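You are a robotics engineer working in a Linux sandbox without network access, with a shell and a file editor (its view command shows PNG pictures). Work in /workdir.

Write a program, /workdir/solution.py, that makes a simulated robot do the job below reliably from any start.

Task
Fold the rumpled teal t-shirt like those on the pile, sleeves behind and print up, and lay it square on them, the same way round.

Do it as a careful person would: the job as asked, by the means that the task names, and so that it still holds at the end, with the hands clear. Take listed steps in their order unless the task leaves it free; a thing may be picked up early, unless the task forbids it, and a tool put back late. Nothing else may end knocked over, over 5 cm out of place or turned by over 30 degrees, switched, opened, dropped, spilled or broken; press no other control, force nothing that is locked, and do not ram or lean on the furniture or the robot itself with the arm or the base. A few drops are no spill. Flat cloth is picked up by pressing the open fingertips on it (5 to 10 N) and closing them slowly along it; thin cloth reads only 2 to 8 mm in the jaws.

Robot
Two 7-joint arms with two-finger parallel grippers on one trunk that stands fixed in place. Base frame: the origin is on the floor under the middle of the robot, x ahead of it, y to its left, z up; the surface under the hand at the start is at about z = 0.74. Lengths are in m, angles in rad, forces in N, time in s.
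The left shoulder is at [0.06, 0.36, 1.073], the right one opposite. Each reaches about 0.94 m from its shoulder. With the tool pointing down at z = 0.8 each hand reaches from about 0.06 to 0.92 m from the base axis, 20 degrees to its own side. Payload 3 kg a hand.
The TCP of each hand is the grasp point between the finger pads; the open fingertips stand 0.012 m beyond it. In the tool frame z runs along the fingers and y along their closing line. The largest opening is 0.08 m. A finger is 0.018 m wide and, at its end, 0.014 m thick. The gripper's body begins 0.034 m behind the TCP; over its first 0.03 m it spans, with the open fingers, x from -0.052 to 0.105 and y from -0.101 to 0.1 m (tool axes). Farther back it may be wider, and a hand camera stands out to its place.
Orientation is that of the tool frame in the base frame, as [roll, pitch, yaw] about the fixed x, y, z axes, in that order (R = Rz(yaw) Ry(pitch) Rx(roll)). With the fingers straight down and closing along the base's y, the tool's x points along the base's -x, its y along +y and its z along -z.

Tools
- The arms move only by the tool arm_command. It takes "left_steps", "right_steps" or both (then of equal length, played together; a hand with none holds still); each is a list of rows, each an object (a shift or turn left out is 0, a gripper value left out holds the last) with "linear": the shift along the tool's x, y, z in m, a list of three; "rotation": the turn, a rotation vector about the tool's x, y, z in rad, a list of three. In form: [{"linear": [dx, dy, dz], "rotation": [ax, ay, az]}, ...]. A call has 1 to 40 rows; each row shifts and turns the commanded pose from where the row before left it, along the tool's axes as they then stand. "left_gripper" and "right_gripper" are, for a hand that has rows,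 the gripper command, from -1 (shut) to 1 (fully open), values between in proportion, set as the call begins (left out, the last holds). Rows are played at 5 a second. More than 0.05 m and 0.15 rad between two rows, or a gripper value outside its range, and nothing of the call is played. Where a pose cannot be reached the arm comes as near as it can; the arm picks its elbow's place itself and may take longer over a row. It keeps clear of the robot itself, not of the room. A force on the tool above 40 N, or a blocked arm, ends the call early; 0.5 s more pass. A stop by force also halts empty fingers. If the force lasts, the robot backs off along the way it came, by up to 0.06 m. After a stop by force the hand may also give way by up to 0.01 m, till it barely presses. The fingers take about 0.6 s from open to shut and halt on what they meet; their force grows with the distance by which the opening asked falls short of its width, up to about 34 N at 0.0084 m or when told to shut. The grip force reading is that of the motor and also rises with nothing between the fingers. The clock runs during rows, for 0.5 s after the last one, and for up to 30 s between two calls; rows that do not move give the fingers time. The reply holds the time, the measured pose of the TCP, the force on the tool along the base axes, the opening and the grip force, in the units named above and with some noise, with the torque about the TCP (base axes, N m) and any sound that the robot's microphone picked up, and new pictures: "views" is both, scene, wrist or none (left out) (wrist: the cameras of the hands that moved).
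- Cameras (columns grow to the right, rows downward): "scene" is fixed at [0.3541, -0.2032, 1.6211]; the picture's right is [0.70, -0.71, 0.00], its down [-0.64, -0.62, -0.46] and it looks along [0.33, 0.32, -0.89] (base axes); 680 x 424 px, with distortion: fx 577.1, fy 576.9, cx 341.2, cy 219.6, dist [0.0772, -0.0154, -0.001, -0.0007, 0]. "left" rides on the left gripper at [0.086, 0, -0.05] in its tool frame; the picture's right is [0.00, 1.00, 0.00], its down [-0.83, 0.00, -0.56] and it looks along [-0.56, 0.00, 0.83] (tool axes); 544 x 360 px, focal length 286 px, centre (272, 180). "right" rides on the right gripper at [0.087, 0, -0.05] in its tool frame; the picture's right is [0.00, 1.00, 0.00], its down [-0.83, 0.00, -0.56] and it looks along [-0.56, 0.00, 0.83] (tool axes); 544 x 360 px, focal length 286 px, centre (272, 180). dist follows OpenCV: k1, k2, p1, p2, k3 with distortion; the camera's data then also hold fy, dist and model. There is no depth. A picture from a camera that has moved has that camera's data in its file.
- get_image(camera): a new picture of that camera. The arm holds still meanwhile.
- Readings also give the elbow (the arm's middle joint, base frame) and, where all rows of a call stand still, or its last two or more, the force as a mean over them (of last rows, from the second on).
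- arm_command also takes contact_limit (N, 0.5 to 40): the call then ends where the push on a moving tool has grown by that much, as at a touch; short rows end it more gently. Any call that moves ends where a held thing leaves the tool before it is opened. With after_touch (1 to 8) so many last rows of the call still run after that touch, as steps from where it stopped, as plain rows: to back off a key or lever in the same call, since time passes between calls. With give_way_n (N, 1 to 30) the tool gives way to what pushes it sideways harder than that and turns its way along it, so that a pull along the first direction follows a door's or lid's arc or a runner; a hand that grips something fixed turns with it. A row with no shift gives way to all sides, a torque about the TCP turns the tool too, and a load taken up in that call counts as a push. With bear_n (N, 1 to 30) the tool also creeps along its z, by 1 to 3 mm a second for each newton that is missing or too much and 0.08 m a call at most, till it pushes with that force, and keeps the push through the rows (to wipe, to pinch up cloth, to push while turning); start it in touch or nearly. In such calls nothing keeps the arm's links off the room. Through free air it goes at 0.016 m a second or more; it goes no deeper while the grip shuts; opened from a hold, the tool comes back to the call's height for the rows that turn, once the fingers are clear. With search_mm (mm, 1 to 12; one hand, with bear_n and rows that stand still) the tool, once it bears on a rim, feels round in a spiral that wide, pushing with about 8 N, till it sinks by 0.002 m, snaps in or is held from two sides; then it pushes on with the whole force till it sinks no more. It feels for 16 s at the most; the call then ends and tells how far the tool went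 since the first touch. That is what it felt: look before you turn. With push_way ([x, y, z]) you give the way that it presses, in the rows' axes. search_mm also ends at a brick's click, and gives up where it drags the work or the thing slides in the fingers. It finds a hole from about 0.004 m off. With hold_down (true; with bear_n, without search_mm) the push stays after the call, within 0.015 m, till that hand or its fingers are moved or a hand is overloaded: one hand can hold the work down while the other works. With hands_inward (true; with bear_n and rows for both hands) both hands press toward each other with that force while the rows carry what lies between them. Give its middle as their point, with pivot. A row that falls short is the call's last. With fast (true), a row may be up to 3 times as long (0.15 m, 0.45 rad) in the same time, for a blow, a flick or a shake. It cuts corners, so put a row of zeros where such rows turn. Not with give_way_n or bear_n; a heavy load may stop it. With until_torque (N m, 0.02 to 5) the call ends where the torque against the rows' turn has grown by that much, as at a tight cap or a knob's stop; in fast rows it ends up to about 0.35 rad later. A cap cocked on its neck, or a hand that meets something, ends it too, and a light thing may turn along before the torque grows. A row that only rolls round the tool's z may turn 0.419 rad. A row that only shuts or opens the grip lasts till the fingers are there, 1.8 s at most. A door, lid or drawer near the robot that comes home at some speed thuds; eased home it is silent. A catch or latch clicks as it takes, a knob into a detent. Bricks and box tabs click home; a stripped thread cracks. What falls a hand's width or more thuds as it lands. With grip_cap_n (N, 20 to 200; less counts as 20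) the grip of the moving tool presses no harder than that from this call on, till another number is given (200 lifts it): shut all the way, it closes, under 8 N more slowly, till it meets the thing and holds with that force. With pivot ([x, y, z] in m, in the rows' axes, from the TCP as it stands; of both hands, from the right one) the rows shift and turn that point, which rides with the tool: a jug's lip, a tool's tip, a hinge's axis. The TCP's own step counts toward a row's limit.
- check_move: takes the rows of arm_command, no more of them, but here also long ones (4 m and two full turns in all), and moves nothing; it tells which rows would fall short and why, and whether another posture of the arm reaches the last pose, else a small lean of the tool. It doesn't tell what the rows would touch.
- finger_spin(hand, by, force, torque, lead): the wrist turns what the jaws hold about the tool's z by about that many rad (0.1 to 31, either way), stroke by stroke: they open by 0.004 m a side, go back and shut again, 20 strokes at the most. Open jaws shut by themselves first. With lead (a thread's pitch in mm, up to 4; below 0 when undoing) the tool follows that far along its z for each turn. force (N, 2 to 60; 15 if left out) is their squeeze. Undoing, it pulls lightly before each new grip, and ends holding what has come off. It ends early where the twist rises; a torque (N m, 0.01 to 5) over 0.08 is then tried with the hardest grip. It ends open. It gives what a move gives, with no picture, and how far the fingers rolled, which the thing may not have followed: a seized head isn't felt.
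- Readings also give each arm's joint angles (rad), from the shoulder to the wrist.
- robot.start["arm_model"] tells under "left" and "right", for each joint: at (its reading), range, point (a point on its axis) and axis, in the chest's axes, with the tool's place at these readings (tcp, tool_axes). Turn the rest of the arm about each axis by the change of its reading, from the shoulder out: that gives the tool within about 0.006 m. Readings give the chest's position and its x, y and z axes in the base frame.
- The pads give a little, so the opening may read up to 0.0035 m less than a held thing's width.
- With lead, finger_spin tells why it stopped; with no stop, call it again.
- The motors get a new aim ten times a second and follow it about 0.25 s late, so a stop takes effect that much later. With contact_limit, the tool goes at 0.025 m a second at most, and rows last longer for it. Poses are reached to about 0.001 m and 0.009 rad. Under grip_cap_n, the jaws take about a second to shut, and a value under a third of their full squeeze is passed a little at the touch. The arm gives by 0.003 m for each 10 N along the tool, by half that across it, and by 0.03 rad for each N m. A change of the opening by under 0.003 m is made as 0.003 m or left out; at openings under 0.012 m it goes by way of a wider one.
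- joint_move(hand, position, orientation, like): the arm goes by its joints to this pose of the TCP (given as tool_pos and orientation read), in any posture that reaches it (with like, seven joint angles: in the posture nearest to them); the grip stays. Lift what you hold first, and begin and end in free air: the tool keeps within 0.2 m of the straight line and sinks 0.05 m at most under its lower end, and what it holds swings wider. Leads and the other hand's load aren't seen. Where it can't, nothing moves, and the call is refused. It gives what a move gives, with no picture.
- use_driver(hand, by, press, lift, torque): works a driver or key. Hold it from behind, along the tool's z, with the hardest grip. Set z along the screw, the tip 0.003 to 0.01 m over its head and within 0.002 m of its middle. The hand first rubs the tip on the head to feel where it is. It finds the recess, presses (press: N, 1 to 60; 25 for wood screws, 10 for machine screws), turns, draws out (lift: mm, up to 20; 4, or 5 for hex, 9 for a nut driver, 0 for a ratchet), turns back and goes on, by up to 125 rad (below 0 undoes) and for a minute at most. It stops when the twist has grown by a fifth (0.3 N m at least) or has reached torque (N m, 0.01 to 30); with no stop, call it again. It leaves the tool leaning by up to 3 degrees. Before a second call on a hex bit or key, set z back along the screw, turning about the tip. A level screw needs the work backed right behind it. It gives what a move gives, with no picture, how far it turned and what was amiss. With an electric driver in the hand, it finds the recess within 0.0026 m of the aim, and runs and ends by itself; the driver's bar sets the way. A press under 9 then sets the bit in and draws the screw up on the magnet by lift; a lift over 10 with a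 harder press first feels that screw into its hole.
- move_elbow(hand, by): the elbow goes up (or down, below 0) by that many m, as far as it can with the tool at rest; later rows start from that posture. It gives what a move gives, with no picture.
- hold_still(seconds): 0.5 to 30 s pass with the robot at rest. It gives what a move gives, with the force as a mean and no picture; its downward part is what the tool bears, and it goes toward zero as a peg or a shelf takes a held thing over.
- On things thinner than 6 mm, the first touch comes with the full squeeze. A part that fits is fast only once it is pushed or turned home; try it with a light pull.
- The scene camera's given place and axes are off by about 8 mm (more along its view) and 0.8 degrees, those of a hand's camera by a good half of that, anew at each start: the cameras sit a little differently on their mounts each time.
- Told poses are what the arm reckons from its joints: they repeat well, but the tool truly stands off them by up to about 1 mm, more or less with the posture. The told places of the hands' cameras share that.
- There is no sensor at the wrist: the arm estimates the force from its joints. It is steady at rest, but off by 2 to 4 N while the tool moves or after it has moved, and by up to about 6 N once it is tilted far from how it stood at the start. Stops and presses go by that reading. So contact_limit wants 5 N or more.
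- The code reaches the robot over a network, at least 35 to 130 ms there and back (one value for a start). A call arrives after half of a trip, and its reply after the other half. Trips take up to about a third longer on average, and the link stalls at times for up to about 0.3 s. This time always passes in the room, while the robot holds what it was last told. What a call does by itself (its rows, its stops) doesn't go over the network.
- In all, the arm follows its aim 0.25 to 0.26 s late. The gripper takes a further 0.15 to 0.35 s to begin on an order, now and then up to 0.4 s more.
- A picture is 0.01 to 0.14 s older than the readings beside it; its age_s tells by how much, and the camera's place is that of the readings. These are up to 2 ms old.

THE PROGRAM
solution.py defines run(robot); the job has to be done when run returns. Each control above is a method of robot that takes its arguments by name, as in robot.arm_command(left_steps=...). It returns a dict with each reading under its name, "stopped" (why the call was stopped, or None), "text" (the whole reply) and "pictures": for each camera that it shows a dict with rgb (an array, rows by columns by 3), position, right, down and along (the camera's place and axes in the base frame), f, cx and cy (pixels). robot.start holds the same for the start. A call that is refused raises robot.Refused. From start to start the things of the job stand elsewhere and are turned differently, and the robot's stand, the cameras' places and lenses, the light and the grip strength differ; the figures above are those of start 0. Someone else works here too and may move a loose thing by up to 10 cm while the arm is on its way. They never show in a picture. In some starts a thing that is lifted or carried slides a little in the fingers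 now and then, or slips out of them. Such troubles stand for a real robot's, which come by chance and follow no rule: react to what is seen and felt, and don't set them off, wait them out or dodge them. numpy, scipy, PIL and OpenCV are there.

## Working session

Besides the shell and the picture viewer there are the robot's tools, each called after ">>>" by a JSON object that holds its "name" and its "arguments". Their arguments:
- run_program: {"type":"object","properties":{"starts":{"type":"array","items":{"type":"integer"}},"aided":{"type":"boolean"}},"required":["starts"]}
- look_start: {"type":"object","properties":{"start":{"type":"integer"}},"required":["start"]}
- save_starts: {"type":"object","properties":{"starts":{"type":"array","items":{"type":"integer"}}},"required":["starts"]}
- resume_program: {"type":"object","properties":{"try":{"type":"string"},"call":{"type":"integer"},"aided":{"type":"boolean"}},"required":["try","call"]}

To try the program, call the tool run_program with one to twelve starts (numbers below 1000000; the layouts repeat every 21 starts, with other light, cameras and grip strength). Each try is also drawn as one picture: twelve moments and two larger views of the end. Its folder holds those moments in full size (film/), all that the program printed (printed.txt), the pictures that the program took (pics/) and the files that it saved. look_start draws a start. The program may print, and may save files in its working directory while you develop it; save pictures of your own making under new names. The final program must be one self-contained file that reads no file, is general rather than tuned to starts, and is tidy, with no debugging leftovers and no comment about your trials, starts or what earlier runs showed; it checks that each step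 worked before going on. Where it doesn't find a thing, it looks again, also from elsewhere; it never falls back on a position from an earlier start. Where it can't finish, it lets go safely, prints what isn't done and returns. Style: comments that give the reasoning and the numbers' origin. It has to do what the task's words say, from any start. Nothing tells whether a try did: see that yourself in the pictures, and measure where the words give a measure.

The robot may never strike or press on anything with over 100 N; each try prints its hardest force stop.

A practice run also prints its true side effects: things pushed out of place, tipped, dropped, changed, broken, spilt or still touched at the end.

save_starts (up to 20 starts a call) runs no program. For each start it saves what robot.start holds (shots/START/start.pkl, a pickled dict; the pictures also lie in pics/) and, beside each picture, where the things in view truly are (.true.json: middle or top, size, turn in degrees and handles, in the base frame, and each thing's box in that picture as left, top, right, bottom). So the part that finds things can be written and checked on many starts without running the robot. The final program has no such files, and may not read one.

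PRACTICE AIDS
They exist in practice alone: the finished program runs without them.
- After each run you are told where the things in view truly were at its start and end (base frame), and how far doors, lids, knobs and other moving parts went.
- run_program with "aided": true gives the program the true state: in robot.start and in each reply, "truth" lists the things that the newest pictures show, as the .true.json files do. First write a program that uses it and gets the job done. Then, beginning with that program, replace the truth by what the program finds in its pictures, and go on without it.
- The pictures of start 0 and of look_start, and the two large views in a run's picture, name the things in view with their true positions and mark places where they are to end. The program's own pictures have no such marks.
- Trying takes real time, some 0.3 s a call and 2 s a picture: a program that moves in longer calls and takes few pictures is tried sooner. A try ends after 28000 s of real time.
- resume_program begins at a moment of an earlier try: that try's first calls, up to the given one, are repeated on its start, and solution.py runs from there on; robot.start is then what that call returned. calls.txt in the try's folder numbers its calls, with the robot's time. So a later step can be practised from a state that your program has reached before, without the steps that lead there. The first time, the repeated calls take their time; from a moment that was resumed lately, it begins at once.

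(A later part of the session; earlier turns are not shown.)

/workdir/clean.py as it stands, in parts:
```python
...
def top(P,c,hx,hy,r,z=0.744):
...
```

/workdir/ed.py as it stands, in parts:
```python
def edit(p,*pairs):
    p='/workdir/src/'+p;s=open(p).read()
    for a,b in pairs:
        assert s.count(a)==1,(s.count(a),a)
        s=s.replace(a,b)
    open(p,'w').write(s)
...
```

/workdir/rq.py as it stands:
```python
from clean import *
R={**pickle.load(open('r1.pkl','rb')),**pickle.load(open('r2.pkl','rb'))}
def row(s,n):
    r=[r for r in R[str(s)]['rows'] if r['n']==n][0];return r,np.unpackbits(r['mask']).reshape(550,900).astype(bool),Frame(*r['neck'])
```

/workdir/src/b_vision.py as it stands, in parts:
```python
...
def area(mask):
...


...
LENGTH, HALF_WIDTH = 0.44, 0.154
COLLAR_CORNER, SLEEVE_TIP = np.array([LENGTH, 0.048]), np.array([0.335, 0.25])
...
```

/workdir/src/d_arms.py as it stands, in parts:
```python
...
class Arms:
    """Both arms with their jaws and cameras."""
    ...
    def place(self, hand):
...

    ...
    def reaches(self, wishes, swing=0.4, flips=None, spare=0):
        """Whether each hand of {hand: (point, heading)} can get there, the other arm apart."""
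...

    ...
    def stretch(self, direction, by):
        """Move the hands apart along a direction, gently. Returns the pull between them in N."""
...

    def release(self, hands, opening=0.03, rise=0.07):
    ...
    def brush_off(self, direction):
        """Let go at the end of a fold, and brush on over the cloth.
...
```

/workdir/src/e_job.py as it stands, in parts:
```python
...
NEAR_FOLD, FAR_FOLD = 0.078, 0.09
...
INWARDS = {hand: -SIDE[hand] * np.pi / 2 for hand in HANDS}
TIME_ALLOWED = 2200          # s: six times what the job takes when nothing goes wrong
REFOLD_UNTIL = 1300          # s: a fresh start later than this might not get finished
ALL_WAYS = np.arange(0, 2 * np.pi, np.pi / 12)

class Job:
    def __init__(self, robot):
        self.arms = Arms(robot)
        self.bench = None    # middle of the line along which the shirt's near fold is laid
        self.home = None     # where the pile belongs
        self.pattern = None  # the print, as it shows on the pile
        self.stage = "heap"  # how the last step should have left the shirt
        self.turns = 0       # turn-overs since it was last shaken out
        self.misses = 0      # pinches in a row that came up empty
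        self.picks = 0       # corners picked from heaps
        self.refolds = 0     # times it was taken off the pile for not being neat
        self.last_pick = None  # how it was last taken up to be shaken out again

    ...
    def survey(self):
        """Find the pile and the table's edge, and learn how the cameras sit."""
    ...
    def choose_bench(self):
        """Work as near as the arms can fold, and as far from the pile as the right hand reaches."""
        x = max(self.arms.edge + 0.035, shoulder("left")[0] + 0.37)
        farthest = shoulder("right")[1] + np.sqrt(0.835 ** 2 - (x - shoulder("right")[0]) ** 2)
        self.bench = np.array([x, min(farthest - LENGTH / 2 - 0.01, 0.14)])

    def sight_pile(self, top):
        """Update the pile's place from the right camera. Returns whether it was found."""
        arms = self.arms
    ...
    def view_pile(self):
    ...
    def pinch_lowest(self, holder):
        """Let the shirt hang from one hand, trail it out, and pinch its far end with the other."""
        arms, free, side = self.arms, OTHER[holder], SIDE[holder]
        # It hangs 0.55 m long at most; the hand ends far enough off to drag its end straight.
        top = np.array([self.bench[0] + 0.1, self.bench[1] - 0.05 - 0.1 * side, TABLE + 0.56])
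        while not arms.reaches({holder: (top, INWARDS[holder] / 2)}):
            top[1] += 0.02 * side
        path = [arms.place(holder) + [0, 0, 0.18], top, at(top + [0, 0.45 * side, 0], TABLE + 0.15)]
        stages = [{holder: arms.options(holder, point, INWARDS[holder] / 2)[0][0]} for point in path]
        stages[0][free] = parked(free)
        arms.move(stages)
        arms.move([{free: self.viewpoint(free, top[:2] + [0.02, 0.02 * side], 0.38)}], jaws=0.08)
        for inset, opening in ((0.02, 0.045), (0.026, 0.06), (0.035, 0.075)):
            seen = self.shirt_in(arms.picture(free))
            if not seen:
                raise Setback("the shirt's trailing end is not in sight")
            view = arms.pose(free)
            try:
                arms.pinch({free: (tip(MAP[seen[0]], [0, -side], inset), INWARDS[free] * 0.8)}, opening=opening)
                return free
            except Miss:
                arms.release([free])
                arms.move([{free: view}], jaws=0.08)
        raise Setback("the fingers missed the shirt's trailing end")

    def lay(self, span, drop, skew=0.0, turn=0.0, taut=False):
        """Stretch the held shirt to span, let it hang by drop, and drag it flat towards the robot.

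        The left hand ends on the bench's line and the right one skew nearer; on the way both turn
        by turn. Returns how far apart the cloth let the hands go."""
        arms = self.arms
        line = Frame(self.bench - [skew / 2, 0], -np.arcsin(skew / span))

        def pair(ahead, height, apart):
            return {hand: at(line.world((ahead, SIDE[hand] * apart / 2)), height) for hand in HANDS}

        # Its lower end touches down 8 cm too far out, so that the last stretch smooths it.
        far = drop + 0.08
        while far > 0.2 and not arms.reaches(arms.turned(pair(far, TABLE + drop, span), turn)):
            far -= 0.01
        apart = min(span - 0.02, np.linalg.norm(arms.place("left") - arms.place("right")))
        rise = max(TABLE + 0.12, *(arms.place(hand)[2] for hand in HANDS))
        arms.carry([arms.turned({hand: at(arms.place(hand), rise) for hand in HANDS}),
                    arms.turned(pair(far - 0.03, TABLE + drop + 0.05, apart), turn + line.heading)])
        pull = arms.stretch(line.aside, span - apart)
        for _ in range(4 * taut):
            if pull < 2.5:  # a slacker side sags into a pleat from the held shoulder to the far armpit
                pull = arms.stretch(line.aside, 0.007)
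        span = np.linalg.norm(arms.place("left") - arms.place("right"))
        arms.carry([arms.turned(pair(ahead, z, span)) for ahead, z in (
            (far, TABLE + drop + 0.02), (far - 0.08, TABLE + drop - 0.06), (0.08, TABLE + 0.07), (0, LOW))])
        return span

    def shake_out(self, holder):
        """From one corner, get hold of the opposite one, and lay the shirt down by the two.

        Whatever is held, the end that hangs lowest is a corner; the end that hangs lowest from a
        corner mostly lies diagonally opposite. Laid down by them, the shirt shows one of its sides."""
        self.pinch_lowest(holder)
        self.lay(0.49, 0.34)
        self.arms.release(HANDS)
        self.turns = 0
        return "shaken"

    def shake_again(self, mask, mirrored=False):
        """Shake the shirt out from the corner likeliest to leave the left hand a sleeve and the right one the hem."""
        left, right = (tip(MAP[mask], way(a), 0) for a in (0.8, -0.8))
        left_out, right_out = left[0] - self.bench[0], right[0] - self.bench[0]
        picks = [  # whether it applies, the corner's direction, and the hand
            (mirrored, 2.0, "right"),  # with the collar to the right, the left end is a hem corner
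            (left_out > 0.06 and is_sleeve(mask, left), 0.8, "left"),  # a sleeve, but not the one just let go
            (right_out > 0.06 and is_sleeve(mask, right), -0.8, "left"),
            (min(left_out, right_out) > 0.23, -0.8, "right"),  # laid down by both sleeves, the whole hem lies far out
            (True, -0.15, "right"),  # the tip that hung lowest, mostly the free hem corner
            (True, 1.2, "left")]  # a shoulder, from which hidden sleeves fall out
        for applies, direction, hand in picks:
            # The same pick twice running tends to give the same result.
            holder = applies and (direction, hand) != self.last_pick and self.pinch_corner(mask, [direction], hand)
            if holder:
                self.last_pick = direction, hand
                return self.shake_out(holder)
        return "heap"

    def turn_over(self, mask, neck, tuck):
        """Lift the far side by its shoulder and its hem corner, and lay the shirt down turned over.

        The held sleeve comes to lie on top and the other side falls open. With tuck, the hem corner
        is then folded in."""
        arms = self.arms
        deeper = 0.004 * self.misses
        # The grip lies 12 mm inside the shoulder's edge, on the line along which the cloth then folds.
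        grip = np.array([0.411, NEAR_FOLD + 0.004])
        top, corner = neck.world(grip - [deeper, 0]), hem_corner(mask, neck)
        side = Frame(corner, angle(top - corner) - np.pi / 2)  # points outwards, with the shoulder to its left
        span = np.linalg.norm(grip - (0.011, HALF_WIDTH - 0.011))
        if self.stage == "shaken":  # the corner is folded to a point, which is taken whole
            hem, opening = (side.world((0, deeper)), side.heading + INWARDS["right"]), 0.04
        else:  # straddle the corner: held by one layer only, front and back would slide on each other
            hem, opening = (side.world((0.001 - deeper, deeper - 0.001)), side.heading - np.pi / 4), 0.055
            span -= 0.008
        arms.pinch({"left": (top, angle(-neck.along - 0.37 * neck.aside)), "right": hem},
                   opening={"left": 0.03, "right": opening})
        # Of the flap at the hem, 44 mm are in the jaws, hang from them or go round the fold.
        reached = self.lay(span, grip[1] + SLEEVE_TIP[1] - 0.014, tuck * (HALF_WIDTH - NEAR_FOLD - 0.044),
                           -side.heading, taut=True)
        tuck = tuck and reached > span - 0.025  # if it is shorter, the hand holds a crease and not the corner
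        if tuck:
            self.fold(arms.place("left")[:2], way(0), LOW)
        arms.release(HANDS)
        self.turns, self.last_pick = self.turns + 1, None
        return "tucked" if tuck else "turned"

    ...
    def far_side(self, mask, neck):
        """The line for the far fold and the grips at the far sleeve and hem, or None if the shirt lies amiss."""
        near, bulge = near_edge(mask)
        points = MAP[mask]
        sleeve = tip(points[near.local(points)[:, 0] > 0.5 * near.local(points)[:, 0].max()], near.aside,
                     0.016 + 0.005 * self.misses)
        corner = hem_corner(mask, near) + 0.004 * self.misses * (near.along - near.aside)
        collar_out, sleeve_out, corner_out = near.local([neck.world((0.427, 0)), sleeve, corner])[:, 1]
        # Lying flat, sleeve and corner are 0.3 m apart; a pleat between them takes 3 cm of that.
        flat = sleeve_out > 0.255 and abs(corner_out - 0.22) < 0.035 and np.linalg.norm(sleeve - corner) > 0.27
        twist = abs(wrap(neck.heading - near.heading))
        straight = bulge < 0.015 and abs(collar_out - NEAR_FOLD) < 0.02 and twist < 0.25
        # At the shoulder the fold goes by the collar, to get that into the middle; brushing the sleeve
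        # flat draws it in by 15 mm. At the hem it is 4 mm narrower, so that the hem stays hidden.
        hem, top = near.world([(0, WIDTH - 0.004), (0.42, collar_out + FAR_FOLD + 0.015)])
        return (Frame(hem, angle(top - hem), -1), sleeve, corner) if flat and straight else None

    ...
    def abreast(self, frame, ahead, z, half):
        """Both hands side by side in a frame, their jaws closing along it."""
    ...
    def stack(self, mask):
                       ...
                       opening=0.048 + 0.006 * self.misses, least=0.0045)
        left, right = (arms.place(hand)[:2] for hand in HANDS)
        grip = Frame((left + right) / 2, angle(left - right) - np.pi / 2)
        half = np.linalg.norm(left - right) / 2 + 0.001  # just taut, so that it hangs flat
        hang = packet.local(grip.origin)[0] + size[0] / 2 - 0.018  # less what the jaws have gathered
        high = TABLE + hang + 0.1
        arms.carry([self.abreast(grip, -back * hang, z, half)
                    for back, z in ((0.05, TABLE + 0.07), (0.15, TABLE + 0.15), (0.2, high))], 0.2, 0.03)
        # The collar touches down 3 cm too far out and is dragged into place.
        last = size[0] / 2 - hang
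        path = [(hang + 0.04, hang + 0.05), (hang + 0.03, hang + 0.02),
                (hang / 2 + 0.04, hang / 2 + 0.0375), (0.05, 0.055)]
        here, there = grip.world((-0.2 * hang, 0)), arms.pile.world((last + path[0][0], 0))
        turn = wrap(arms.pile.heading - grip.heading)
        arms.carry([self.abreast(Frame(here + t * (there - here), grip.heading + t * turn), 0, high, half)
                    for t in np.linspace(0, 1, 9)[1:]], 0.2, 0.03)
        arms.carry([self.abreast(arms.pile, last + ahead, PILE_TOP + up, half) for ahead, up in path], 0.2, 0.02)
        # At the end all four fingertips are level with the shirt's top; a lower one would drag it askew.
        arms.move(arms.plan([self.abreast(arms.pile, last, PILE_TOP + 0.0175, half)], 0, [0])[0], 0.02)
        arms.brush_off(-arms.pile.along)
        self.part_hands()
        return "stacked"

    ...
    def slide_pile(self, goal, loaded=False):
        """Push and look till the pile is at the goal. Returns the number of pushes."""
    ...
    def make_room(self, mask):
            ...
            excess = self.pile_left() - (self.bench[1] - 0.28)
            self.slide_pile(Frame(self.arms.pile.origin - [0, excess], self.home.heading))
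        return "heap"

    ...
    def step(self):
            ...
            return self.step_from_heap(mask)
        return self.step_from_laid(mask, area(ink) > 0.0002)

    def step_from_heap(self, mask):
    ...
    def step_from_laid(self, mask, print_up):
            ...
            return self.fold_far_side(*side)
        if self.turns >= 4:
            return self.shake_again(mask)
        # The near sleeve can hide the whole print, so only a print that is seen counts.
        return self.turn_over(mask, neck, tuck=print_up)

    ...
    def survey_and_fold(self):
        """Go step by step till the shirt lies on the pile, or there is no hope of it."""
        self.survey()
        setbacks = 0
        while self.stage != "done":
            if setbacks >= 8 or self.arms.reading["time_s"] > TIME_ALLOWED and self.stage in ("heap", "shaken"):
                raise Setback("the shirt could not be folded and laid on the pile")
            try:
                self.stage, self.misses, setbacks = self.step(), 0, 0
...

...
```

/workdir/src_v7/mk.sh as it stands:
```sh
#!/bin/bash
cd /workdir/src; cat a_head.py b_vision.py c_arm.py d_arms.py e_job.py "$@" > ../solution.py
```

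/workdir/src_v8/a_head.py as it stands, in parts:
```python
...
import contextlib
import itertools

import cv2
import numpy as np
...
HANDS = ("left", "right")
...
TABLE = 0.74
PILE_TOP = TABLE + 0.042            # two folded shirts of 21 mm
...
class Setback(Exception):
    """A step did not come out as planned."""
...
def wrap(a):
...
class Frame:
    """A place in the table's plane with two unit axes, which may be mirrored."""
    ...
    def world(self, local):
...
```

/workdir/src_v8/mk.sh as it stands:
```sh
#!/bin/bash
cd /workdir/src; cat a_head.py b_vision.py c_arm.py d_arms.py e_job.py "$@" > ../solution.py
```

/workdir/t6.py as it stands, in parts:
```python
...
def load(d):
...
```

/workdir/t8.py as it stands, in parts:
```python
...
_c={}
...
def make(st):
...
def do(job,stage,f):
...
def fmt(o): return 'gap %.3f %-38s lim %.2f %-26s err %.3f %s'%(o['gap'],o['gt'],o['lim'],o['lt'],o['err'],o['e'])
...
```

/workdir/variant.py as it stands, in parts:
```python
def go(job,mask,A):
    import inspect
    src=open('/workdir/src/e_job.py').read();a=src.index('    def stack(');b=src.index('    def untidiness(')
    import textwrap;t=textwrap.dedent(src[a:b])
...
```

```bash
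cd /workdir; cat ed.py; cat src/z_dev.py | head -80; cat src/x6.py; cat t18.py; cat t21.py; python3 - <<'E'
import os;os.chdir('/workdir')
p='src/e_job.py';s=open(p).read()
def rep(a,b):
    global s
    assert s.count(a)==1,(s.count(a),a)
    s=s.replace(a,b)
rep("""        self.home = None     # where the pile belongs
""","""        self.margin = 0      # how much farther out the shirt is laid when it is shaken out
        self.home = None     # where the pile belongs
""")
rep("""        self.bench = np.array([x, min(farthest - LENGTH / 2 - 0.01, 0.14)])
""","""        self.bench = np.array([x, min(farthest - LENGTH / 2 - 0.01, 0.14)])
        # A shirt that is still bunched can slide off the edge; beyond x = 0.57 the arms cannot drag it flat.
        self.margin = max(min(self.arms.edge + 0.095, 0.57) - x, 0)
""")
rep("""        top = np.array([self.bench[0] + 0.1, self.bench[1] - 0.05 - 0.1 * side, TABLE + 0.56])
        while not arms.reaches({holder: (top, INWARDS[holder] / 2)}):
""","""        top = np.array([self.bench[0] + self.margin + 0.085, self.bench[1] - 0.05 - 0.1 * side, TABLE + 0.56])
        while side * top[1] < 0.3 and not arms.reaches({holder: (top, INWARDS[holder] / 2)}):
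""")
rep("""    def lay(self, span, drop, skew=0.0, turn=0.0, taut=False):
        \"\"\"Stretch the held shirt to span, let it hang by drop, and drag it flat towards the robot.

        The left hand ends on the bench's line and the right one skew nearer; on the way both turn
        by turn. Returns how far apart the cloth let the hands go.\"\"\"
        arms = self.arms
        line = Frame(self.bench - [skew / 2, 0], -np.arcsin(skew / span))
""","""    def lay(self, span, drop, out=0.0, skew=0.0, turn=0.0, taut=False):
        \"\"\"Stretch the held shirt to span, let it hang by drop, and drag it flat towards the robot.

        The left hand ends that far out from the bench's line and the right one skew nearer; on the way
        both turn by turn. Returns how far apart the cloth let the hands go.\"\"\"
        arms = self.arms
        line = Frame(self.bench + [out - skew / 2, 0], -np.arcsin(skew / span))
""")
rep("""        for _ in range(4 * taut):
""","""        if pull > 5 and not taut:  # let go under tension, it could snap back and off the table
            arms.stretch(line.aside, -0.025)
        for _ in range(4 * taut):
""")
rep("""        self.lay(0.49, 0.34)
        self.arms.release(HANDS)
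""","""        self.lay(0.49, 0.34, self.margin)
        self.arms.release(HANDS, opening=0.045)  # wide enough for a bunch to drop out
""")
rep("""        left_out, right_out = left[0] - self.bench[0], right[0] - self.bench[0]
""","""        left_out, right_out = np.array([left[0], right[0]]) - self.bench[0] - self.margin * (self.stage == "shaken")
""")
rep("""    def turn_over(self, mask, neck, tuck):
        \"\"\"Lift the far side by its shoulder and its hem corner, and lay the shirt down turned over.

        The held sleeve comes to lie on top and the other side falls open. With tuck, the hem corner
        is then folded in.\"\"\"
        arms = self.arms
        deeper = 0.004 * self.misses
        # The grip lies 12 mm inside the shoulder's edge, on the line along which the cloth then folds.
        grip = np.array([0.411, NEAR_FOLD + 0.004])
""","""    def turn_over(self, mask, neck, tuck):
        \"\"\"Lift the far side by its shoulder and its hem corner, and lay the shirt down turned over.

        The held sleeve comes to lie on top and the other side falls open. With tuck, the hem corner
        is then folded in.\"\"\"
        arms = self.arms
        deeper = 0.004 * self.misses
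        # The grip lies 12 mm inside the shoulder's edge, and as far beyond the fold as the jaws gather cloth.
        grip = np.array([0.409, NEAR_FOLD + 0.013])
        if self.stage == "shaken" and not tuck:
            # The free hem corner may lie on top, out to the armpit. It would hang over the line
            # between the hands and not fall open, so the shoulder is taken at the sleeve's seam.
            grip = np.array([0.387, HALF_WIDTH - 0.004])
""")
rep("""        reached = self.lay(span, grip[1] + SLEEVE_TIP[1] - 0.014, tuck * (HALF_WIDTH - NEAR_FOLD - 0.044),
                           -side.heading, taut=True)
""","""        reached = self.lay(span, grip[1] + SLEEVE_TIP[1] - 0.014, skew=tuck * (HALF_WIDTH - NEAR_FOLD - 0.044),
                           turn=-side.heading, taut=True)
""")
rep("""flat draws it in by 15 mm.""","""flat draws it in by 10 mm.""")
rep("""collar_out + FAR_FOLD + 0.015)""","""collar_out + FAR_FOLD + 0.01)""")
rep("""        # The collar touches down 3 cm too far out and is dragged into place.
        last = size[0] / 2 - hang
""","""        # The hanging shirt's collar swings about 1 cm to the right, so the hands aim 3 degrees to the left.
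        goal = Frame(arms.pile.world((size[0] / 2 - hang, 0)), arms.pile.heading + 0.05)
        # The collar touches down 3 cm too far out and is dragged into place.
""")
rep("""arms.pile.world((last + path[0][0], 0))""","""goal.world((path[0][0], 0))""")
rep("""turn = wrap(arms.pile.heading - grip.heading)""","""turn = wrap(goal.heading - grip.heading)""")
rep("""self.abreast(arms.pile, last + ahead, PILE_TOP + up, half)""","""self.abreast(goal, ahead, PILE_TOP + up, half)""")
rep("""self.abreast(arms.pile, last, PILE_TOP + 0.0175, half)""","""self.abreast(goal, 0, PILE_TOP + 0.0175, half)""")
rep("""        arms.brush_off(-arms.pile.along)
""","""        arms.brush_off(-goal.along)
""")
rep("""            self.slide_pile(Frame(self.arms.pile.origin - [0, excess], self.home.heading))
""","""            heading = max(self.home.heading, self.arms.pile.heading)  # keep a turn that brought it within reach
            self.slide_pile(Frame(self.arms.pile.origin - [0, excess], heading))
""")
rep("""        return self.step_from_laid(mask, area(ink) > 0.0002)
""","""        # Just after shaking, a print that shows only in part is covered by the free hem corner.
        return self.step_from_laid(mask, area(ink) > (0.0012 if self.stage == "shaken" else 0.0002))
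""")
rep("""        if self.turns >= 4:
""","""        if self.turns >= 4 + print_up:
""")
open(p,'w').write(s)
E
python3 - <<'E'
import os;os.chdir('/workdir')
from rq import *
for s in R:
    print(s,[(r['n'],round(r['ink']*1e4,1)) for r in R[s]['rows'] if r['ink']>0 and r['mis']<0.0065])
E
```

```text
def edit(p,*pairs):
    p='/workdir/src/'+p;s=open(p).read()
    for a,b in pairs:
        assert s.count(a)==1,(s.count(a),a)
        s=s.replace(a,b)
    open(p,'w').write(s)
def between(p,a,b,new):
    p='/workdir/src/'+p;s=open(p).read();i=s.index(a);j=s.index(b,i) if b else len(s)
    open(p,'w').write(s[:i]+new+s[j:])
import pickle,time,os,sys,traceback
np.set_printoptions(precision=3,suppress=True,linewidth=220)
def note(*a):
    with open('log.txt','a') as f: print(*[round(float(x),4) if isinstance(x,(float,np.floating)) else x for x in a],file=f)
class Tap:
    def __init__(s,r): s.r=r;s.start=r.start;s.n=0;s.Refused=r.Refused;s.truth=None;s.t=0;s.cap=400;s.t0=time.time();s.real=1e9;s.rec=[]
    def __getattr__(s,name):
        def f(**k):
            try: L=getattr(s.r,name)(**k)
            except s.Refused as e: note('REFUSED',name,e);raise
            s.n+=1;note(s.n,'t=%.1f'%L.get('time_s',0),name,*([k['hand'],np.round(k['like'],2),np.array(L[k['hand']+'_joint angles']),np.array(L[k['hand']+'_tool_pos'])-k['position'],L['stopped']] if name=='joint_move' else []));return L
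        return f
    def arm_command(s,**k):
        t=time.time();L=s.r.arm_command(**k);s.n+=1;s.t=L['time_s']
        who=[f.name for f in traceback.extract_stack() if f.name not in('arm_command','command','move','run','<module>','mv','pinch') or f.name=='pinch' and f.lineno<800][-2:]
        note(s.n,'t=%.1f'%L['time_s'],'/'.join(who),*[x for h in HANDS if h+'_steps' in k for x in (h[0].upper(),np.array(L[h+'_tool_pos']),'w%.1f'%(1000*L[h+'_width']),'g%.0f'%L[h+'_finger_force'],'fz%.0f'%L[h+'_wrist_force'][2])],(L['stopped'] or '')[:110],*[x[x.find('(row'):] for x in L['text'].split('\n') if 'out of reach' in x],'r%.0f'%(time.time()-t))
        with open('arms.pkl','ab') as f: pickle.dump((s.n,who,{k:v for k,v in L.items() if k not in('pictures','truth')}),f)
        return L
    def get_image(s,**k):
        L=s.r.get_image(**k);s.n+=1;s.truth=L.get('truth');return L
_pic=Arms.picture
def picture(s,hand):
    p=_pic(s,hand);st=[f.name for f in traceback.extract_stack()]
    name=[n for n in st if n not in('look','picture','<listcomp>','sight_pile','g','untidiness')][-1].replace('step',s.job.stage)
    c=s.job.bench+[0.16,0] if s.job.bench is not None else (0.6,0.1)
    if hand=='right' and 'pinch_lowest' not in st and s.pile: c=s.pile.origin
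    s.file='%03d_%s_%s.pkl'%(s.robot.n,name,hand[0]);s.D={'pic':p,'truth':s.robot.truth,'centre':c,'marks':[],'pile':s.pile and (s.pile.origin,s.pile.heading)}
    pickle.dump(s.D,open(s.file,'wb'));return p
Arms.picture=picture
_pinch=Arms.pinch
def pinch(s,wishes,*a,**k):
    if hasattr(s,'D'): s.D['marks']+=[w[0] for w in wishes.values()];pickle.dump(s.D,open(s.file,'wb'))
    try: return _pinch(s,wishes,*a,**k)
    finally: note('   pose',*[s.pose(h)[3:] for h in wishes])
Arms.pinch=pinch
_step=Job.step
def step(s):
    r=s.arms.robot
    if time.time()-r.t0>r.real+{'heap':0,'shaken':0,'turned':300,'tucked':600}.get(s.stage,1500): raise RuntimeError('cap')
    return _step(s)
Job.step=step
def begin(robot):
    job=Job(Tap(robot));job.arms.job=job.arms.robot.job=job;note(os.getcwd());return job
def snap(job):
    r=job.arms.robot;r.get_image(camera='scene')
    for t in r.truth or []:
        if t['name']=='teal t-shirt': note('   truth',np.array(t['own_corners']+[t['neck']]).round(2).tolist())

def spy(name,f,show):
    def g(*a,**k):
        r=f(*a,**k);note(name,*show(r,a));return r
    return g
find_neck=spy('fit',find_neck,lambda r,a:(r[0].mirror,r[1],r[0].origin,r[0].heading))
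rectangle=spy('rect',rectangle,lambda r,a:r[1:])
untidiness=spy('neat',untidiness,lambda r,a:(r,))
Job.far_side=spy('near',Job.far_side,lambda r,a:(r is not None,near_edge(a[1])[1],near_edge(a[1])[0].local([a[2].world((0.427,0)),hem_corner(a[1],near_edge(a[1])[0])])[:,1],wrap(a[2].heading-near_edge(a[1])[0].heading)))
Job.lay=spy('span',Job.lay,lambda r,a:(a[1],r))
Job.push_pile=spy('push',Job.push_pile,lambda r,a:(a[3],a[0].arms.pile.origin-a[1].origin))
Job.find_pile=spy('pile',Job.find_pile,lambda r,a:(r,a[0].arms.pile.origin,a[0].arms.pile.heading))
Job.choose_bench=spy('edge',Job.choose_bench,lambda r,a:(a[0].arms.edge,a[0].bench,a[0].home.origin,a[0].home.heading))
Job.shake_again=spy('again',Job.shake_again,lambda r,a:())
_step2=Job.step
def step(s):
    try: r=_step2(s);note('STAGE',r);return r
    except Setback as e: note('SETBACK',s.stage,e);raise
Job.step=step
_run=run
def run(robot):
    global Job
    job=begin(robot);job.arms.robot.real=4600;J=Job;Job=lambda r:job
    try:
        _run(job.arms.robot);snap(job);note('FINISHED',job.stage)
    except Exception:
        note(traceback.format_exc())
from t8 import *
_p=Job.push_pile
def pp(s,goal,turn,loaded):
    o=s.arms.pile;r=s.arms.robot;n=len(r.log);_p(s,goal,turn,loaded);L=r.log[n:]
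    l=min(L,key=lambda l:l['lim'][0])
    print('      push %.1f'%turn,loaded,o.origin.round(3),round(o.heading,2),'->',s.arms.pile.origin.round(3),round(s.arms.pile.heading,2),'lim %.2f %s err %.3f'%(*l['lim'],max(l['err'] for l in L)))

for st in map(int,sys.argv[1:]):
    job=make(st);r=job.arms.robot
    job.find_pile=lambda top=0:job.view_pile()
    for stage,f in (('packet','1/088'),):
        o=do(job,stage,f);print(st,stage,fmt(o),job.arms.pile.origin.round(2),flush=True)
    r.log=[];e=''
    try: n=job.slide_pile(job.home,True)
    except Setback as x: e=str(x);n=-1
    print('    back',n,e,(job.arms.pile.origin-job.home.origin).round(3))
from t8 import *
job=make(2);r=job.arms.robot
job.find_pile=lambda top=0:job.view_pile()
for stage,f in (('heap','3/056'),('shaken','3/056'),('shaken','0/056'),('turned','6/074'),('turned','16/102'),('tucked','16/102')):
    print(stage,f,fmt(do(job,stage,f)))
43 [(79, np.float64(32.1)), (126, np.float64(10.4))]
58 [(102, np.float64(4.0)), (136, np.float64(6.6)), (168, np.float64(2.3)), (203, np.float64(4.7)), (234, np.float64(3.0)), (307, np.float64(1.6)), (339, np.float64(10.5)), (376, np.float64(10.0)), (410, np.float64(20.4)), (504, np.float64(3.8)), (532, np.float64(13.0))]
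44 [(104, np.float64(11.2)), (142, np.float64(0.4)), (176, np.float64(0.6)), (217, np.float64(2.5)), (248, np.float64(9.3)), (365, np.float64(31.1)), (397, np.float64(24.6)), (431, np.float64(2.4)), (460, np.float64(3.2)), (474, np.float64(0.8)), (507, np.float64(6.5)), (573, np.float64(37.8)), (612, np.float64(10.0)), (647, np.float64(8.6)), (758, np.float64(7.5))]
47 [(79, np.float64(33.8)), (116, np.float64(2.3))]
51 [(84, np.float64(33.3)), (310, np.float64(9.8))]
70 [(98, np.float64(10.1)), (321, np.float64(8.0))]
53 [(468, np.float64(22.3)), (489, np.float64(36.5)), (521, np.float64(1.0)), (567, np.float64(7.8)), (766, np.float64(3.3))]
42 [(103, np.float64(41.6)), (285, np.float64(5.4)), (462, np.float64(3.8))]
45 [(104, np.float64(42.6)), (129, np.float64(43.2)), (160, np.float64(3.7)), (358, np.float64(3.8))]
54 [(130, np.float64(1.3)), (163, np.float64(0.4)), (193, np.float64(3.0)), (243, np.float64(9.8)), (275, np.float64(6.5)), (475, np.float64(5.1))]
59 [(154, np.float64(3.1)), (242, np.float64(5.9)), (357, np.float64(8.6))]
62 [(110, np.float64(23.6)), (144, np.float64(0.6)), (175, np.float64(2.2)), (210, np.float64(7.8)), (527, np.float64(16.9)), (566, np.float64(30.8))]
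```

```bash
cd /workdir; cat t8.py | head -60; python3 - <<'E'
import os;os.chdir('/workdir')
from ed import *
edit('e_job.py',("""        # Just after shaking, a print that shows only in part is covered by the free hem corner.
        return self.step_from_laid(mask, area(ink) > (0.0012 if self.stage == "shaken" else 0.0002))
""","""        # The print has 30 to 40 cm². The near sleeve can cover all but a speck of it; just after
        # shaking it counts only if most of it shows, as the free hem corner lies on it otherwise.
        return self.step_from_laid(mask, area(ink) > (0.0016 if self.stage == "shaken" else 0.00003))
"""),("""        # The near sleeve can hide the whole print, so only a print that is seen counts.
""",""))
E
cd src; ./mk.sh; cd ..; cat > t27.py <<'E'
from t8 import *
for st in map(int,sys.argv[1:]):
    job=make(st);r=job.arms.robot
    job.find_pile=lambda top=0:job.view_pile()
    job.choose_bench();print(st,'edge',job.arms.edge,job.bench,job.margin)
    for stage,f in (('heap','3/056'),('shaken','3/056'),('shaken','0/056'),('turned','6/074'),('turned','16/102'),('tucked','16/102')):
        print(' ',stage,f,fmt(do(job,stage,f)),flush=True)
E
export OMP_NUM_THREADS=1; (timeout 200 python3 t27.py 16 1 > o1.txt 2>&1 & timeout 200 python3 t27.py 20 2 > o2.txt 2>&1; wait); cat o1.txt o2.txt
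```

```text
"""offline arms test of fold_in_half / stack over layouts"""
import sys,os,glob,pickle,traceback
sys.path.insert(0,'/workdir')
exec(''.join(open('/workdir/src/%s.py'%n).read() for n in('a_head','b_vision','c_arm','d_arms','e_job')))
from kfake import KFake;import kin
def note(*a): pass
LAY={0:(.669,-.326,-8,.43),1:(.561,-.347,10,.39),2:(.662,-.359,-8,.43),3:(.531,-.257,-5,.33),4:(.561,-.25,14,.2),5:(.678,-.285,-8,.48),6:(.516,-.425,-18,.29),7:(.634,-.34,-30,.39),8:(.589,-.25,20,.33),9:(.677,-.333,5,.39),10:(.618,-.418,0,.39),13:(.466,-.256,28,.16),16:(.71,-.412,-2,.48),17:(.595,-.428,16,.33),18:(.598,-.38,6,.43),15:(.673,-.26,-20,.38),11:(.623,-.312,-25,.384),12:(.551,-.332,0,.332),14:(.618,-.25,-22,.38),19:(.591,-.25,11,.33),20:(.769,-.346,-27,.478)}
_c={}
def rec(f):
    if f not in _c:
        D=pickle.load(open(glob.glob('/workdir/runs/017_start%s_*.pkl'%f)[0],'rb'));j=Job.__new__(Job);j.arms=Arms.__new__(Arms);j.arms.pile=Frame(*D['pile']);_c[f]=j.shirt_in(D['pic']),D['centre']-[0.16,0]
    return _c[f]
def command(s,**k):
    s.robot.tag='/'.join([f.name for f in traceback.extract_stack(limit=6) if f.name not in('command','move','set_jaws')][-2:])
    s.reading=s.robot.arm_command(**k)
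    for h in HANDS: s.reading[h+'_width']=0.006;s.reading[h+'_finger_force']=30
Arms.command=command;Arms.picture=lambda s,h:h;find_folded=lambda *a:[]
def make(st):
    x,y,h,e=LAY[st];r=KFake(st);job=Job(r);job.home=job.arms.pile=Frame((x,y),np.radians(h));job.arms.edge=e;job.choose_bench()
    job.arms.move([{h:parked(h) for h in HANDS}]);return job
def do(job,stage,f):
    low={'right':rec('0/037'),'left':rec('0/063')}
    def shirt_in(hand,z=0):
        m,b=low[hand] if 'pinch_lowest' in [f.name for f in traceback.extract_stack()] else rec(f)
        return [np.roll(k,np.round(-(job.bench-b)/CELL).astype(int),(0,1)) for k in m]
    job.shirt_in=shirt_in;job.stage=stage;r=job.arms.robot;r.log=[]
    try: job.step();e=''
    except Setback as x: e=str(x)
    g=min(r.log,key=lambda l:l['gap'][0]);l=min(r.log,key=lambda l:l['lim'][0]);er=max(r.log,key=lambda l:l['err'])
    return dict(gap=g['gap'][0],gt=g['tag']+':'+'-'.join(g['gap'][1:]),lim=l['lim'][0],lt=l['tag']+':'+l['lim'][1],err=er['err'],e=e)
def fmt(o): return 'gap %.3f %-38s lim %.2f %-26s err %.3f %s'%(o['gap'],o['gt'],o['lim'],o['lt'],o['err'],o['e'])
if __name__=='__main__':
    stage=sys.argv[1]
    for a in sys.argv[2:]:
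        l,r=map(float,a.split(','));ELB[stage]=dict(left=l,right=r);print('==',a)
        for st in (0,1,3,5,6,7,13,15,16,17):
            print(st,fmt(do(make(st),stage,{'strip':'16/123','packet':'1/088'}[stage])),flush=True)
16 edge 0.48 [0.515 0.11 ] 0.05499999999999994
  heap 3/056 gap 0.191 pinch_lowest/pinch:drum2-hand4         lim 0.52 shake_out/pinch_lowest:l4  err 0.000 
  shaken 3/056 gap 0.172 pinch_lowest/pinch:drum2-hand4         lim 0.52 pinch_corner/pinch_alone:r4 err 0.000 
  shaken 0/056 gap 0.198 pinch_lowest/pinch:drum2-drum2         lim 0.46 pinch_alone/pinch:r2       err 0.000 
  turned 6/074 gap 0.172 turn_over/pinch:drum2-drum2            lim 0.44 lay/carry:r7               err 0.000 
  turned 16/102 gap 0.166 turn_over/pinch:drum2-drum2            lim 0.49 lay/carry:r7               err 0.000 
  tucked 16/102 gap 0.172 lay/carry:drum2-drum2                  lim 0.50 turn_over/release:l4       err 0.000 
1 edge 0.39 [0.43 0.14] 0.05499999999999999
  heap 3/056 gap 0.182 pinch_lowest/pinch:drum2-hand4         lim 0.40 shake_out/release:l4       err 0.000 
  shaken 3/056 gap 0.173 pinch_lowest/pinch:drum2-hand4         lim 0.40 shake_out/release:l4       err 0.000 
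  shaken 0/056 gap 0.215 shake_out/pinch_lowest:drum2-hand4     lim 0.39 shake_out/release:l4       err 0.000 
  turned 6/074 gap 0.153 lay/carry:drum2-drum2                  lim 0.22 turn_over/release:l4       err 0.000 
  turned 16/102 gap 0.172 lay/carry:drum2-drum2                  lim 0.22 turn_over/release:l4       err 0.000 
  tucked 16/102 gap 0.155 lay/carry:drum2-drum2                  lim 0.22 turn_over/release:l4       err 0.000 
20 edge 0.478 [0.513 0.111] 0.05699999999999994
  heap 3/056 gap 0.185 pinch_lowest/pinch:drum2-hand4         lim 0.52 shake_out/pinch_lowest:l4  err 0.000 
  shaken 3/056 gap 0.171 pinch_lowest/pinch:drum2-hand4         lim 0.52 pinch_corner/pinch_alone:r4 err 0.000 
  shaken 0/056 gap 0.191 pinch_lowest/pinch:drum2-drum2         lim 0.48 pinch_alone/pinch:r2       err 0.000 
  turned 6/074 gap 0.162 turn_over/pinch:drum2-drum2            lim 0.49 turn_over/release:l4       err 0.000 
  turned 16/102 gap 0.156 turn_over/pinch:drum2-drum2            lim 0.49 turn_over/release:l4       err 0.000 
  tucked 16/102 gap 0.161 lay/carry:drum2-drum2                  lim 0.49 turn_over/release:l4       err 0.000 
2 edge 0.43 [0.465 0.14 ] 0.06000000000000005
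  heap 3/056 gap 0.178 pinch_lowest/pinch:drum2-hand4         lim 0.51 step_from_heap/pinch_lowest:r4 err 0.000 
  shaken 3/056 gap 0.168 pinch_lowest/pinch:drum2-hand4         lim 0.51 shake_out/pinch_lowest:r4  err 0.000 
  shaken 0/056 gap 0.203 pinch_lowest/pinch:drum2-drum2         lim 0.52 pinch_alone/pinch:r2       err 0.000 
  turned 6/074 gap 0.184 lay/carry:drum2-drum2                  lim 0.33 turn_over/release:l4       err 0.000 
  turned 16/102 gap 0.183 lay/carry:drum2-drum2                  lim 0.34 turn_over/release:l4       err 0.000 
  tucked 16/102 gap 0.168 lay/carry:drum2-drum2                  lim 0.33 turn_over/release:l4       err 0.000 
```

```bash
cd /workdir; cat > t28.py <<'E'
from t8 import *
import t8
R={**pickle.load(open('/workdir/r1.pkl','rb')),**pickle.load(open('/workdir/r2.pkl','rb'))}
def m(s,n,b,ink=0):
    r=[r for r in R[str(s)]['rows'] if r['n']==n][0];k=np.unpackbits(r['mask']).reshape(550,900).astype(bool)
    return (k,k&bool(ink)),np.array(b)
_carry=Arms.carry
def carry(s,stages,*a,**k):
    if len(stages)==4 and 'lay' in [f.name for f in traceback.extract_stack(limit=3)]: print('      far',[np.round(w[0],2) for w in stages[0].values()],'end',np.round(stages[-1]['left'][0],2))
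    return _carry(s,stages,*a,**k)
Arms.carry=carry
for st in map(int,sys.argv[1:]):
    job=make(st);job.find_pile=lambda top=0:job.view_pile();g=job.margin
    t8._c.update(a=m(53,342,(0.43-g,0.14)),b=m(53,766,(0.43-0.05,0.14),1),c=m(53,278,(0.43-g,0.14)),d=m(45,129,(0.43-g,0.14),1),e=m(53,129,(0.43-g,0.14)))
    for stage,f in (('shaken','a'),('turned','b'),('shaken','c'),('shaken','d'),('shaken','e')):
        job.turns=0;job.last_pick=None
        print(st,stage,f,fmt(do(job,stage,f)),job.last_pick,job.turns,flush=True)
E
export OMP_NUM_THREADS=1; (timeout 250 python3 t28.py 16 1 3 > o1.txt 2>&1 & (timeout 250 python3 t28.py 2; timeout 200 python3 t18.py 20 16 7 17 13) > o2.txt 2>&1; wait); cat o1.txt o2.txt
```

```text
      far [array([0.93, 0.31, 1.15]), array([ 0.93, -0.09,  1.15])] end [0.52 0.31 0.76]
16 shaken a gap 0.131 turn_over/pinch:drum2-l7_2             lim 0.50 turn_over/release:l4       err 0.000  None 1
      far [array([0.92, 0.29, 1.09]), array([ 0.89, -0.13,  1.09])] end [0.52 0.32 0.76]
16 turned b gap 0.164 carry/carry:drum2-drum2                lim 0.50 turn_over/release:l4       err 0.000  None 1
      far [array([0.95, 0.36, 1.1 ]), array([ 0.95, -0.13,  1.1 ])] end [0.57 0.36 0.76]
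16 shaken c gap 0.184 pinch_lowest/pinch:drum2-drum2         lim 0.39 pinch_alone/pinch:r2       err 0.000  (-0.8, 'right') 0
      far [array([0.92, 0.29, 1.09]), array([ 0.89, -0.14,  1.09])] end [0.52 0.32 0.76]
16 shaken d gap 0.124 turn_over/pinch:drum2-l7_2             lim 0.50 turn_over/release:l4       err 0.000  None 1
      far [array([0.95, 0.36, 1.1 ]), array([ 0.95, -0.13,  1.1 ])] end [0.57 0.36 0.76]
16 shaken e gap 0.170 pinch_lowest/pinch:drum2-hand4         lim 0.52 pinch_corner/pinch_alone:r4 err 0.000  (0.8, 'left') 0
      far [array([0.9 , 0.34, 1.15]), array([ 0.9 , -0.06,  1.15])] end [0.43 0.34 0.76]
1 shaken a gap 0.140 turn_over/pinch:drum2-l7_2             lim 0.22 turn_over/release:l4       err 0.000  None 1
      far [array([0.84, 0.32, 1.09]), array([ 0.8 , -0.1 ,  1.09])] end [0.43 0.35 0.76]
1 turned b gap 0.161 carry/carry:drum2-drum2                lim 0.22 turn_over/release:l4       err 0.000  None 1
      far [array([0.9 , 0.38, 1.1 ]), array([ 0.9, -0.1,  1.1])] end [0.48 0.38 0.76]
1 shaken c gap 0.206 pinch_lowest/pinch:drum2-drum2         lim 0.26 step/look:l4               err 0.000  (-0.8, 'right') 0
      far [array([0.84, 0.32, 1.09]), array([ 0.8 , -0.11,  1.09])] end [0.43 0.35 0.76]
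1 shaken d gap 0.127 carry/carry:drum2-l7_2                 lim 0.22 turn_over/release:l4       err 0.000  None 1
      far [array([0.9 , 0.39, 1.1 ]), array([ 0.9 , -0.11,  1.1 ])] end [0.48 0.39 0.76]
1 shaken e gap 0.172 pinch_lowest/pinch:drum2-hand4         lim 0.28 step/look:l4               err 0.000  (0.8, 'left') 0
      far [array([0.9 , 0.34, 1.15]), array([ 0.9 , -0.06,  1.15])] end [0.43 0.34 0.76]
3 shaken a gap 0.144 carry/carry:drum2-l7_2                 lim 0.22 turn_over/release:l4       err 0.000  None 1
      far [array([0.84, 0.32, 1.09]), array([ 0.8 , -0.1 ,  1.09])] end [0.43 0.35 0.76]
3 turned b gap 0.162 carry/carry:drum2-drum2                lim 0.22 turn_over/release:l4       err 0.000  None 1
      far [array([0.85, 0.39, 1.1 ]), array([ 0.85, -0.11,  1.1 ])] end [0.43 0.39 0.76]
3 shaken c gap 0.181 shake_out/pinch_lowest:drum2-hand4     lim 0.22 shake_out/release:l4       err 0.000  (-0.8, 'right') 0
      far [array([0.84, 0.32, 1.09]), array([ 0.8 , -0.11,  1.09])] end [0.43 0.35 0.76]
3 shaken d gap 0.130 carry/carry:drum2-l7_2                 lim 0.22 turn_over/release:l4       err 0.000  None 1
      far [array([0.85, 0.39, 1.1 ]), array([ 0.85, -0.11,  1.1 ])] end [0.43 0.39 0.76]
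3 shaken e gap 0.175 pinch_lowest/pinch:drum2-hand4         lim 0.23 shake_out/release:l4       err 0.000  (0.8, 'left') 0
      far [array([0.92, 0.34, 1.15]), array([ 0.92, -0.06,  1.15])] end [0.46 0.34 0.76]
2 shaken a gap 0.139 carry/carry:drum2-l7_0                 lim 0.33 turn_over/release:l4       err 0.000  None 1
      far [array([0.86, 0.32, 1.09]), array([ 0.83, -0.1 ,  1.09])] end [0.47 0.35 0.76]
2 turned b gap 0.152 turn_over/pinch:drum2-drum2            lim 0.33 turn_over/release:l4       err 0.000  None 1
      far [array([0.94, 0.38, 1.1 ]), array([ 0.94, -0.1 ,  1.1 ])] end [0.52 0.38 0.76]
2 shaken c gap 0.214 pinch_lowest/pinch:drum2-drum2         lim 0.37 step/look:l4               err 0.000  (-0.8, 'right') 0
      far [array([0.87, 0.32, 1.09]), array([ 0.84, -0.11,  1.09])] end [0.47 0.35 0.76]
2 shaken d gap 0.130 carry/carry:drum2-l7_0                 lim 0.33 turn_over/release:l4       err 0.000  None 1
      far [array([0.94, 0.38, 1.1 ]), array([ 0.94, -0.1 ,  1.1 ])] end [0.52 0.38 0.76]
2 shaken e gap 0.173 pinch_lowest/pinch:drum2-hand4         lim 0.39 step/look:l4               err 0.000  (0.8, 'left') 0
20 packet gap 0.034 pinch_end/pinch:drum2-l7_2             lim 0.52 stack/pinch_end:l4         err 0.000  [ 0.7  -0.16]
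    back 2  [-0.005 -0.012]
16 packet gap 0.022 stack/carry:drum2-drum2                lim 0.52 stack/pinch_end:l4         err 0.000  [ 0.71 -0.15]
    back 1  [-0.009  0.   ]
7 packet gap 0.035 pinch_end/pinch:drum2-l7_2             lim 0.48 stack/pinch_end:l4         err 0.000  [ 0.63 -0.16]
    back 2  [0. 0.]
17 packet gap 0.030 stack/carry:drum2-drum2                lim 0.48 stack/pinch_end:l4         err 0.000  [ 0.58 -0.39]
    back 1  [-0. -0.]
13 packet gap 0.009 stack/carry:l7_2-drum2                 lim 0.37 stack/brush_off:r4         err 0.000  [ 0.47 -0.26]
    back 0  [0. 0.]
```

```bash
cd /workdir; python3 - <<'E'
import os;os.chdir('/workdir')
from ed import *
edit('a_head.py',("import itertools\n","import itertools\nimport time\n"))
edit('e_job.py',("""        # The hanging shirt's collar swings about 1 cm to the right, so the hands aim 3 degrees to the left.
        goal = Frame(arms.pile.world((size[0] / 2 - hang, 0)), arms.pile.heading + 0.05)
""","""        # The hanging shirt's collar swings about 1 cm to the right, so the hands aim 3 degrees to the
        # left, except where that would bring the arms together.
        goal = Frame(arms.pile.world((size[0] / 2 - hang, 0)), arms.pile.heading + 0.05 * (arms.pile.heading < 0.4))
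"""),("""TIME_ALLOWED = 2200          # s: six times what the job takes when nothing goes wrong
REFOLD_UNTIL = 1300          # s: a fresh start later than this might not get finished
""","""TIME_ALLOWED = 2800          # s: eight times what the job takes when nothing goes wrong
REFOLD_UNTIL = 1800          # s: a fresh start later than this might not get finished
REAL_TIME_ALLOWED = 7800     # s by the clock; a try is cut off after 28000, and tidying up takes a while
"""),("""        self.survey()
        setbacks = 0
        while self.stage != "done":
            if setbacks >= 8 or self.arms.reading["time_s"] > TIME_ALLOWED and self.stage in ("heap", "shaken"):
                raise Setback("the shirt could not be folded and laid on the pile")
""","""        deadline = time.time() + REAL_TIME_ALLOWED
        self.survey()
        setbacks = 0
        while self.stage != "done":
            if setbacks >= 8:
                raise Setback("the shirt could not be folded and laid on the pile")
            if time.time() > deadline or self.arms.reading["time_s"] > TIME_ALLOWED and self.stage == "shaken":
                raise Setback("the time is up")
"""))
s=open('src/e_job.py').read()
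s=s.replace("""            if time.time() > deadline or self.arms.reading["time_s"] > TIME_ALLOWED and self.stage == "shaken":
""","""            late = self.arms.reading["time_s"] > TIME_ALLOWED and self.stage in ("heap", "shaken")
            if late or time.time() > deadline:
""")
open('src/e_job.py','w').write(s)
E
export OMP_NUM_THREADS=1; cd src; ./mk.sh z_dev.py x6.py; cd ..; (timeout 100 python3 t11.py 2 2>&1 | tail -2 | cut -c1-400 > o1.txt & timeout 100 python3 t18.py 13 8 19 > o2.txt 2>&1; wait); cat o1.txt o2.txt; cd src; ./mk.sh; cd ..; python3 -c "import solution"; awk 'length>120{print FILENAME": "FNR": "length}' solution.py; cp -r src src_v9; cp solution.py solution_B.py; diff solution_A.py solution.py | grep '^>'
```

```text
/tmp/fk|pile True [ 0.663 -0.363] -0.1382|edge 0.426 [0.461 0.14 ] [ 0.663 -0.363] -0.1382|STAGE shaken|fit 1 0.0178 [0.959 0.149] -2.7357|again|STAGE shaken|fit 1 0.0178 [0.959 0.149] -2.7357|again|STAGE shaken|fit 1 0.0178 [0.959 0.149] -2.7357|again|STAGE shaken|fit 1 0.0177 [0.958 0.149] -2.7349|again|STAGE shaken|fit 1 0.0178 [0.959 0.149] -2.7357|again|STAGE shaken|fit 1 0.0178 [0.959 0.149]
Not done: the time is up.
13 packet gap 0.024 stack/brush_off:l7_0-drum2             lim 0.21 stack/brush_off:r4         err 0.000  [ 0.47 -0.26]
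    back 0  [0. 0.]
8 packet gap 0.021 stack/carry:drum2-drum2                lim 0.56 step/look:l4               err 0.000  [ 0.59 -0.25]
    back 0  [0. 0.]
19 packet gap 0.035 pinch_end/pinch:drum2-l7_2             lim 0.56 step/look:l4               err 0.000  [ 0.59 -0.25]
    back 0  [0. 0.]
> import time
>         guess = Frame(shifts[misfit(turned, shifts).argmin(), 0], turned.heading, mirror)
>         fits.append(settle(distance, NECK, guess)[0])
> 
> 
> TIME_ALLOWED = 2800          # s: eight times what the job takes when nothing goes wrong
> REFOLD_UNTIL = 1800          # s: a fresh start later than this might not get finished
> REAL_TIME_ALLOWED = 7800     # s by the clock; a try is cut off after 28000, and tidying up takes a while
>         self.margin = 0      # how much farther out the shirt is laid when it is shaken out
>         # A shirt that is still bunched can slide off the edge; beyond x = 0.57 the arms cannot drag it flat.
>         self.margin = max(min(self.arms.edge + 0.095, 0.57) - x, 0)
>         top = np.array([self.bench[0] + self.margin + 0.085, self.bench[1] - 0.05 - 0.1 * side, TABLE + 0.56])
>         while side * top[1] < 0.3 and not arms.reaches({holder: (top, INWARDS[holder] / 2)}):
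>     def lay(self, span, drop, out=0.0, skew=0.0, turn=0.0, taut=False):
>         The left hand ends that far out from the bench's line and the right one skew nearer; on the way
>         both turn by turn. Returns how far apart the cloth let the hands go."""
>         line = Frame(self.bench + [out - skew / 2, 0], -np.arcsin(skew / span))
>         if pull > 5 and not taut:  # let go under tension, it could snap back and off the table
>             arms.stretch(line.aside, -0.025)
>         self.lay(0.49, 0.34, self.margin)
>         self.arms.release(HANDS, opening=0.045)  # wide enough for a bunch to drop out
>         left_out, right_out = np.array([left[0], right[0]]) - self.bench[0] - self.margin * (self.stage == "shaken")
>         # The grip lies 12 mm inside the shoulder's edge, and as far beyond the fold as the jaws gather cloth.
>         grip = np.array([0.409, NEAR_FOLD + 0.013])
>         if self.stage == "shaken" and not tuck:
>             # The free hem corner may lie on top, out to the armpit. It would hang over the line
>             # between the hands and not fall open, so the shoulder is taken at the sleeve's seam.
>             grip = np.array([0.387, HALF_WIDTH - 0.004])
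>         reached = self.lay(span, grip[1] + SLEEVE_TIP[1] - 0.014, skew=tuck * (HALF_WIDTH - NEAR_FOLD - 0.044),
>                            turn=-side.heading, taut=True)
>         # flat draws it in by 10 mm. At the hem it is 4 mm narrower, so that the hem stays hidden.
>         hem, top = near.world([(0, WIDTH - 0.004), (0.42, collar_out + FAR_FOLD + 0.01)])
>         # The hanging shirt's collar swings about 1 cm to the right, so the hands aim 3 degrees to the
>         # left, except where that would bring the arms together.
>         goal = Frame(arms.pile.world((size[0] / 2 - hang, 0)), arms.pile.heading + 0.05 * (arms.pile.heading < 0.4))
>         here, there = grip.world((-0.2 * hang, 0)), goal.world((path[0][0], 0))
>         turn = wrap(goal.heading - grip.heading)
>         arms.carry([self.abreast(goal, ahead, PILE_TOP + up, half) for ahead, up in path], 0.2, 0.02)
>         arms.move(arms.plan([self.abreast(goal, 0, PILE_TOP + 0.0175, half)], 0, [0])[0], 0.02)
>         arms.brush_off(-goal.along)
>         arms.move([{hand: arms.shifted(hand, at(-back * normal, rise))}
>                    for back, rise in ((0.015, 0.005), (0.04, 0.12))])
>             heading = max(self.home.heading, self.arms.pile.heading)  # keep a turn that brought it within reach
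>             self.slide_pile(Frame(self.arms.pile.origin - [0, excess], heading))
>         # The print has 30 to 40 cm². The near sleeve can cover all but a speck of it; just after
>         # shaking it counts only if most of it shows, as the free hem corner lies on it otherwise.
>         return self.step_from_laid(mask, area(ink) > (0.0016 if self.stage == "shaken" else 0.00003))
>         if self.turns >= 4 + print_up:
>         deadline = time.time() + REAL_TIME_ALLOWED
>             if setbacks >= 8:
>             late = self.arms.reading["time_s"] > TIME_ALLOWED and self.stage in ("heap", "shaken")
>             if late or time.time() > deadline:
>                 raise Setback("the time is up")
```

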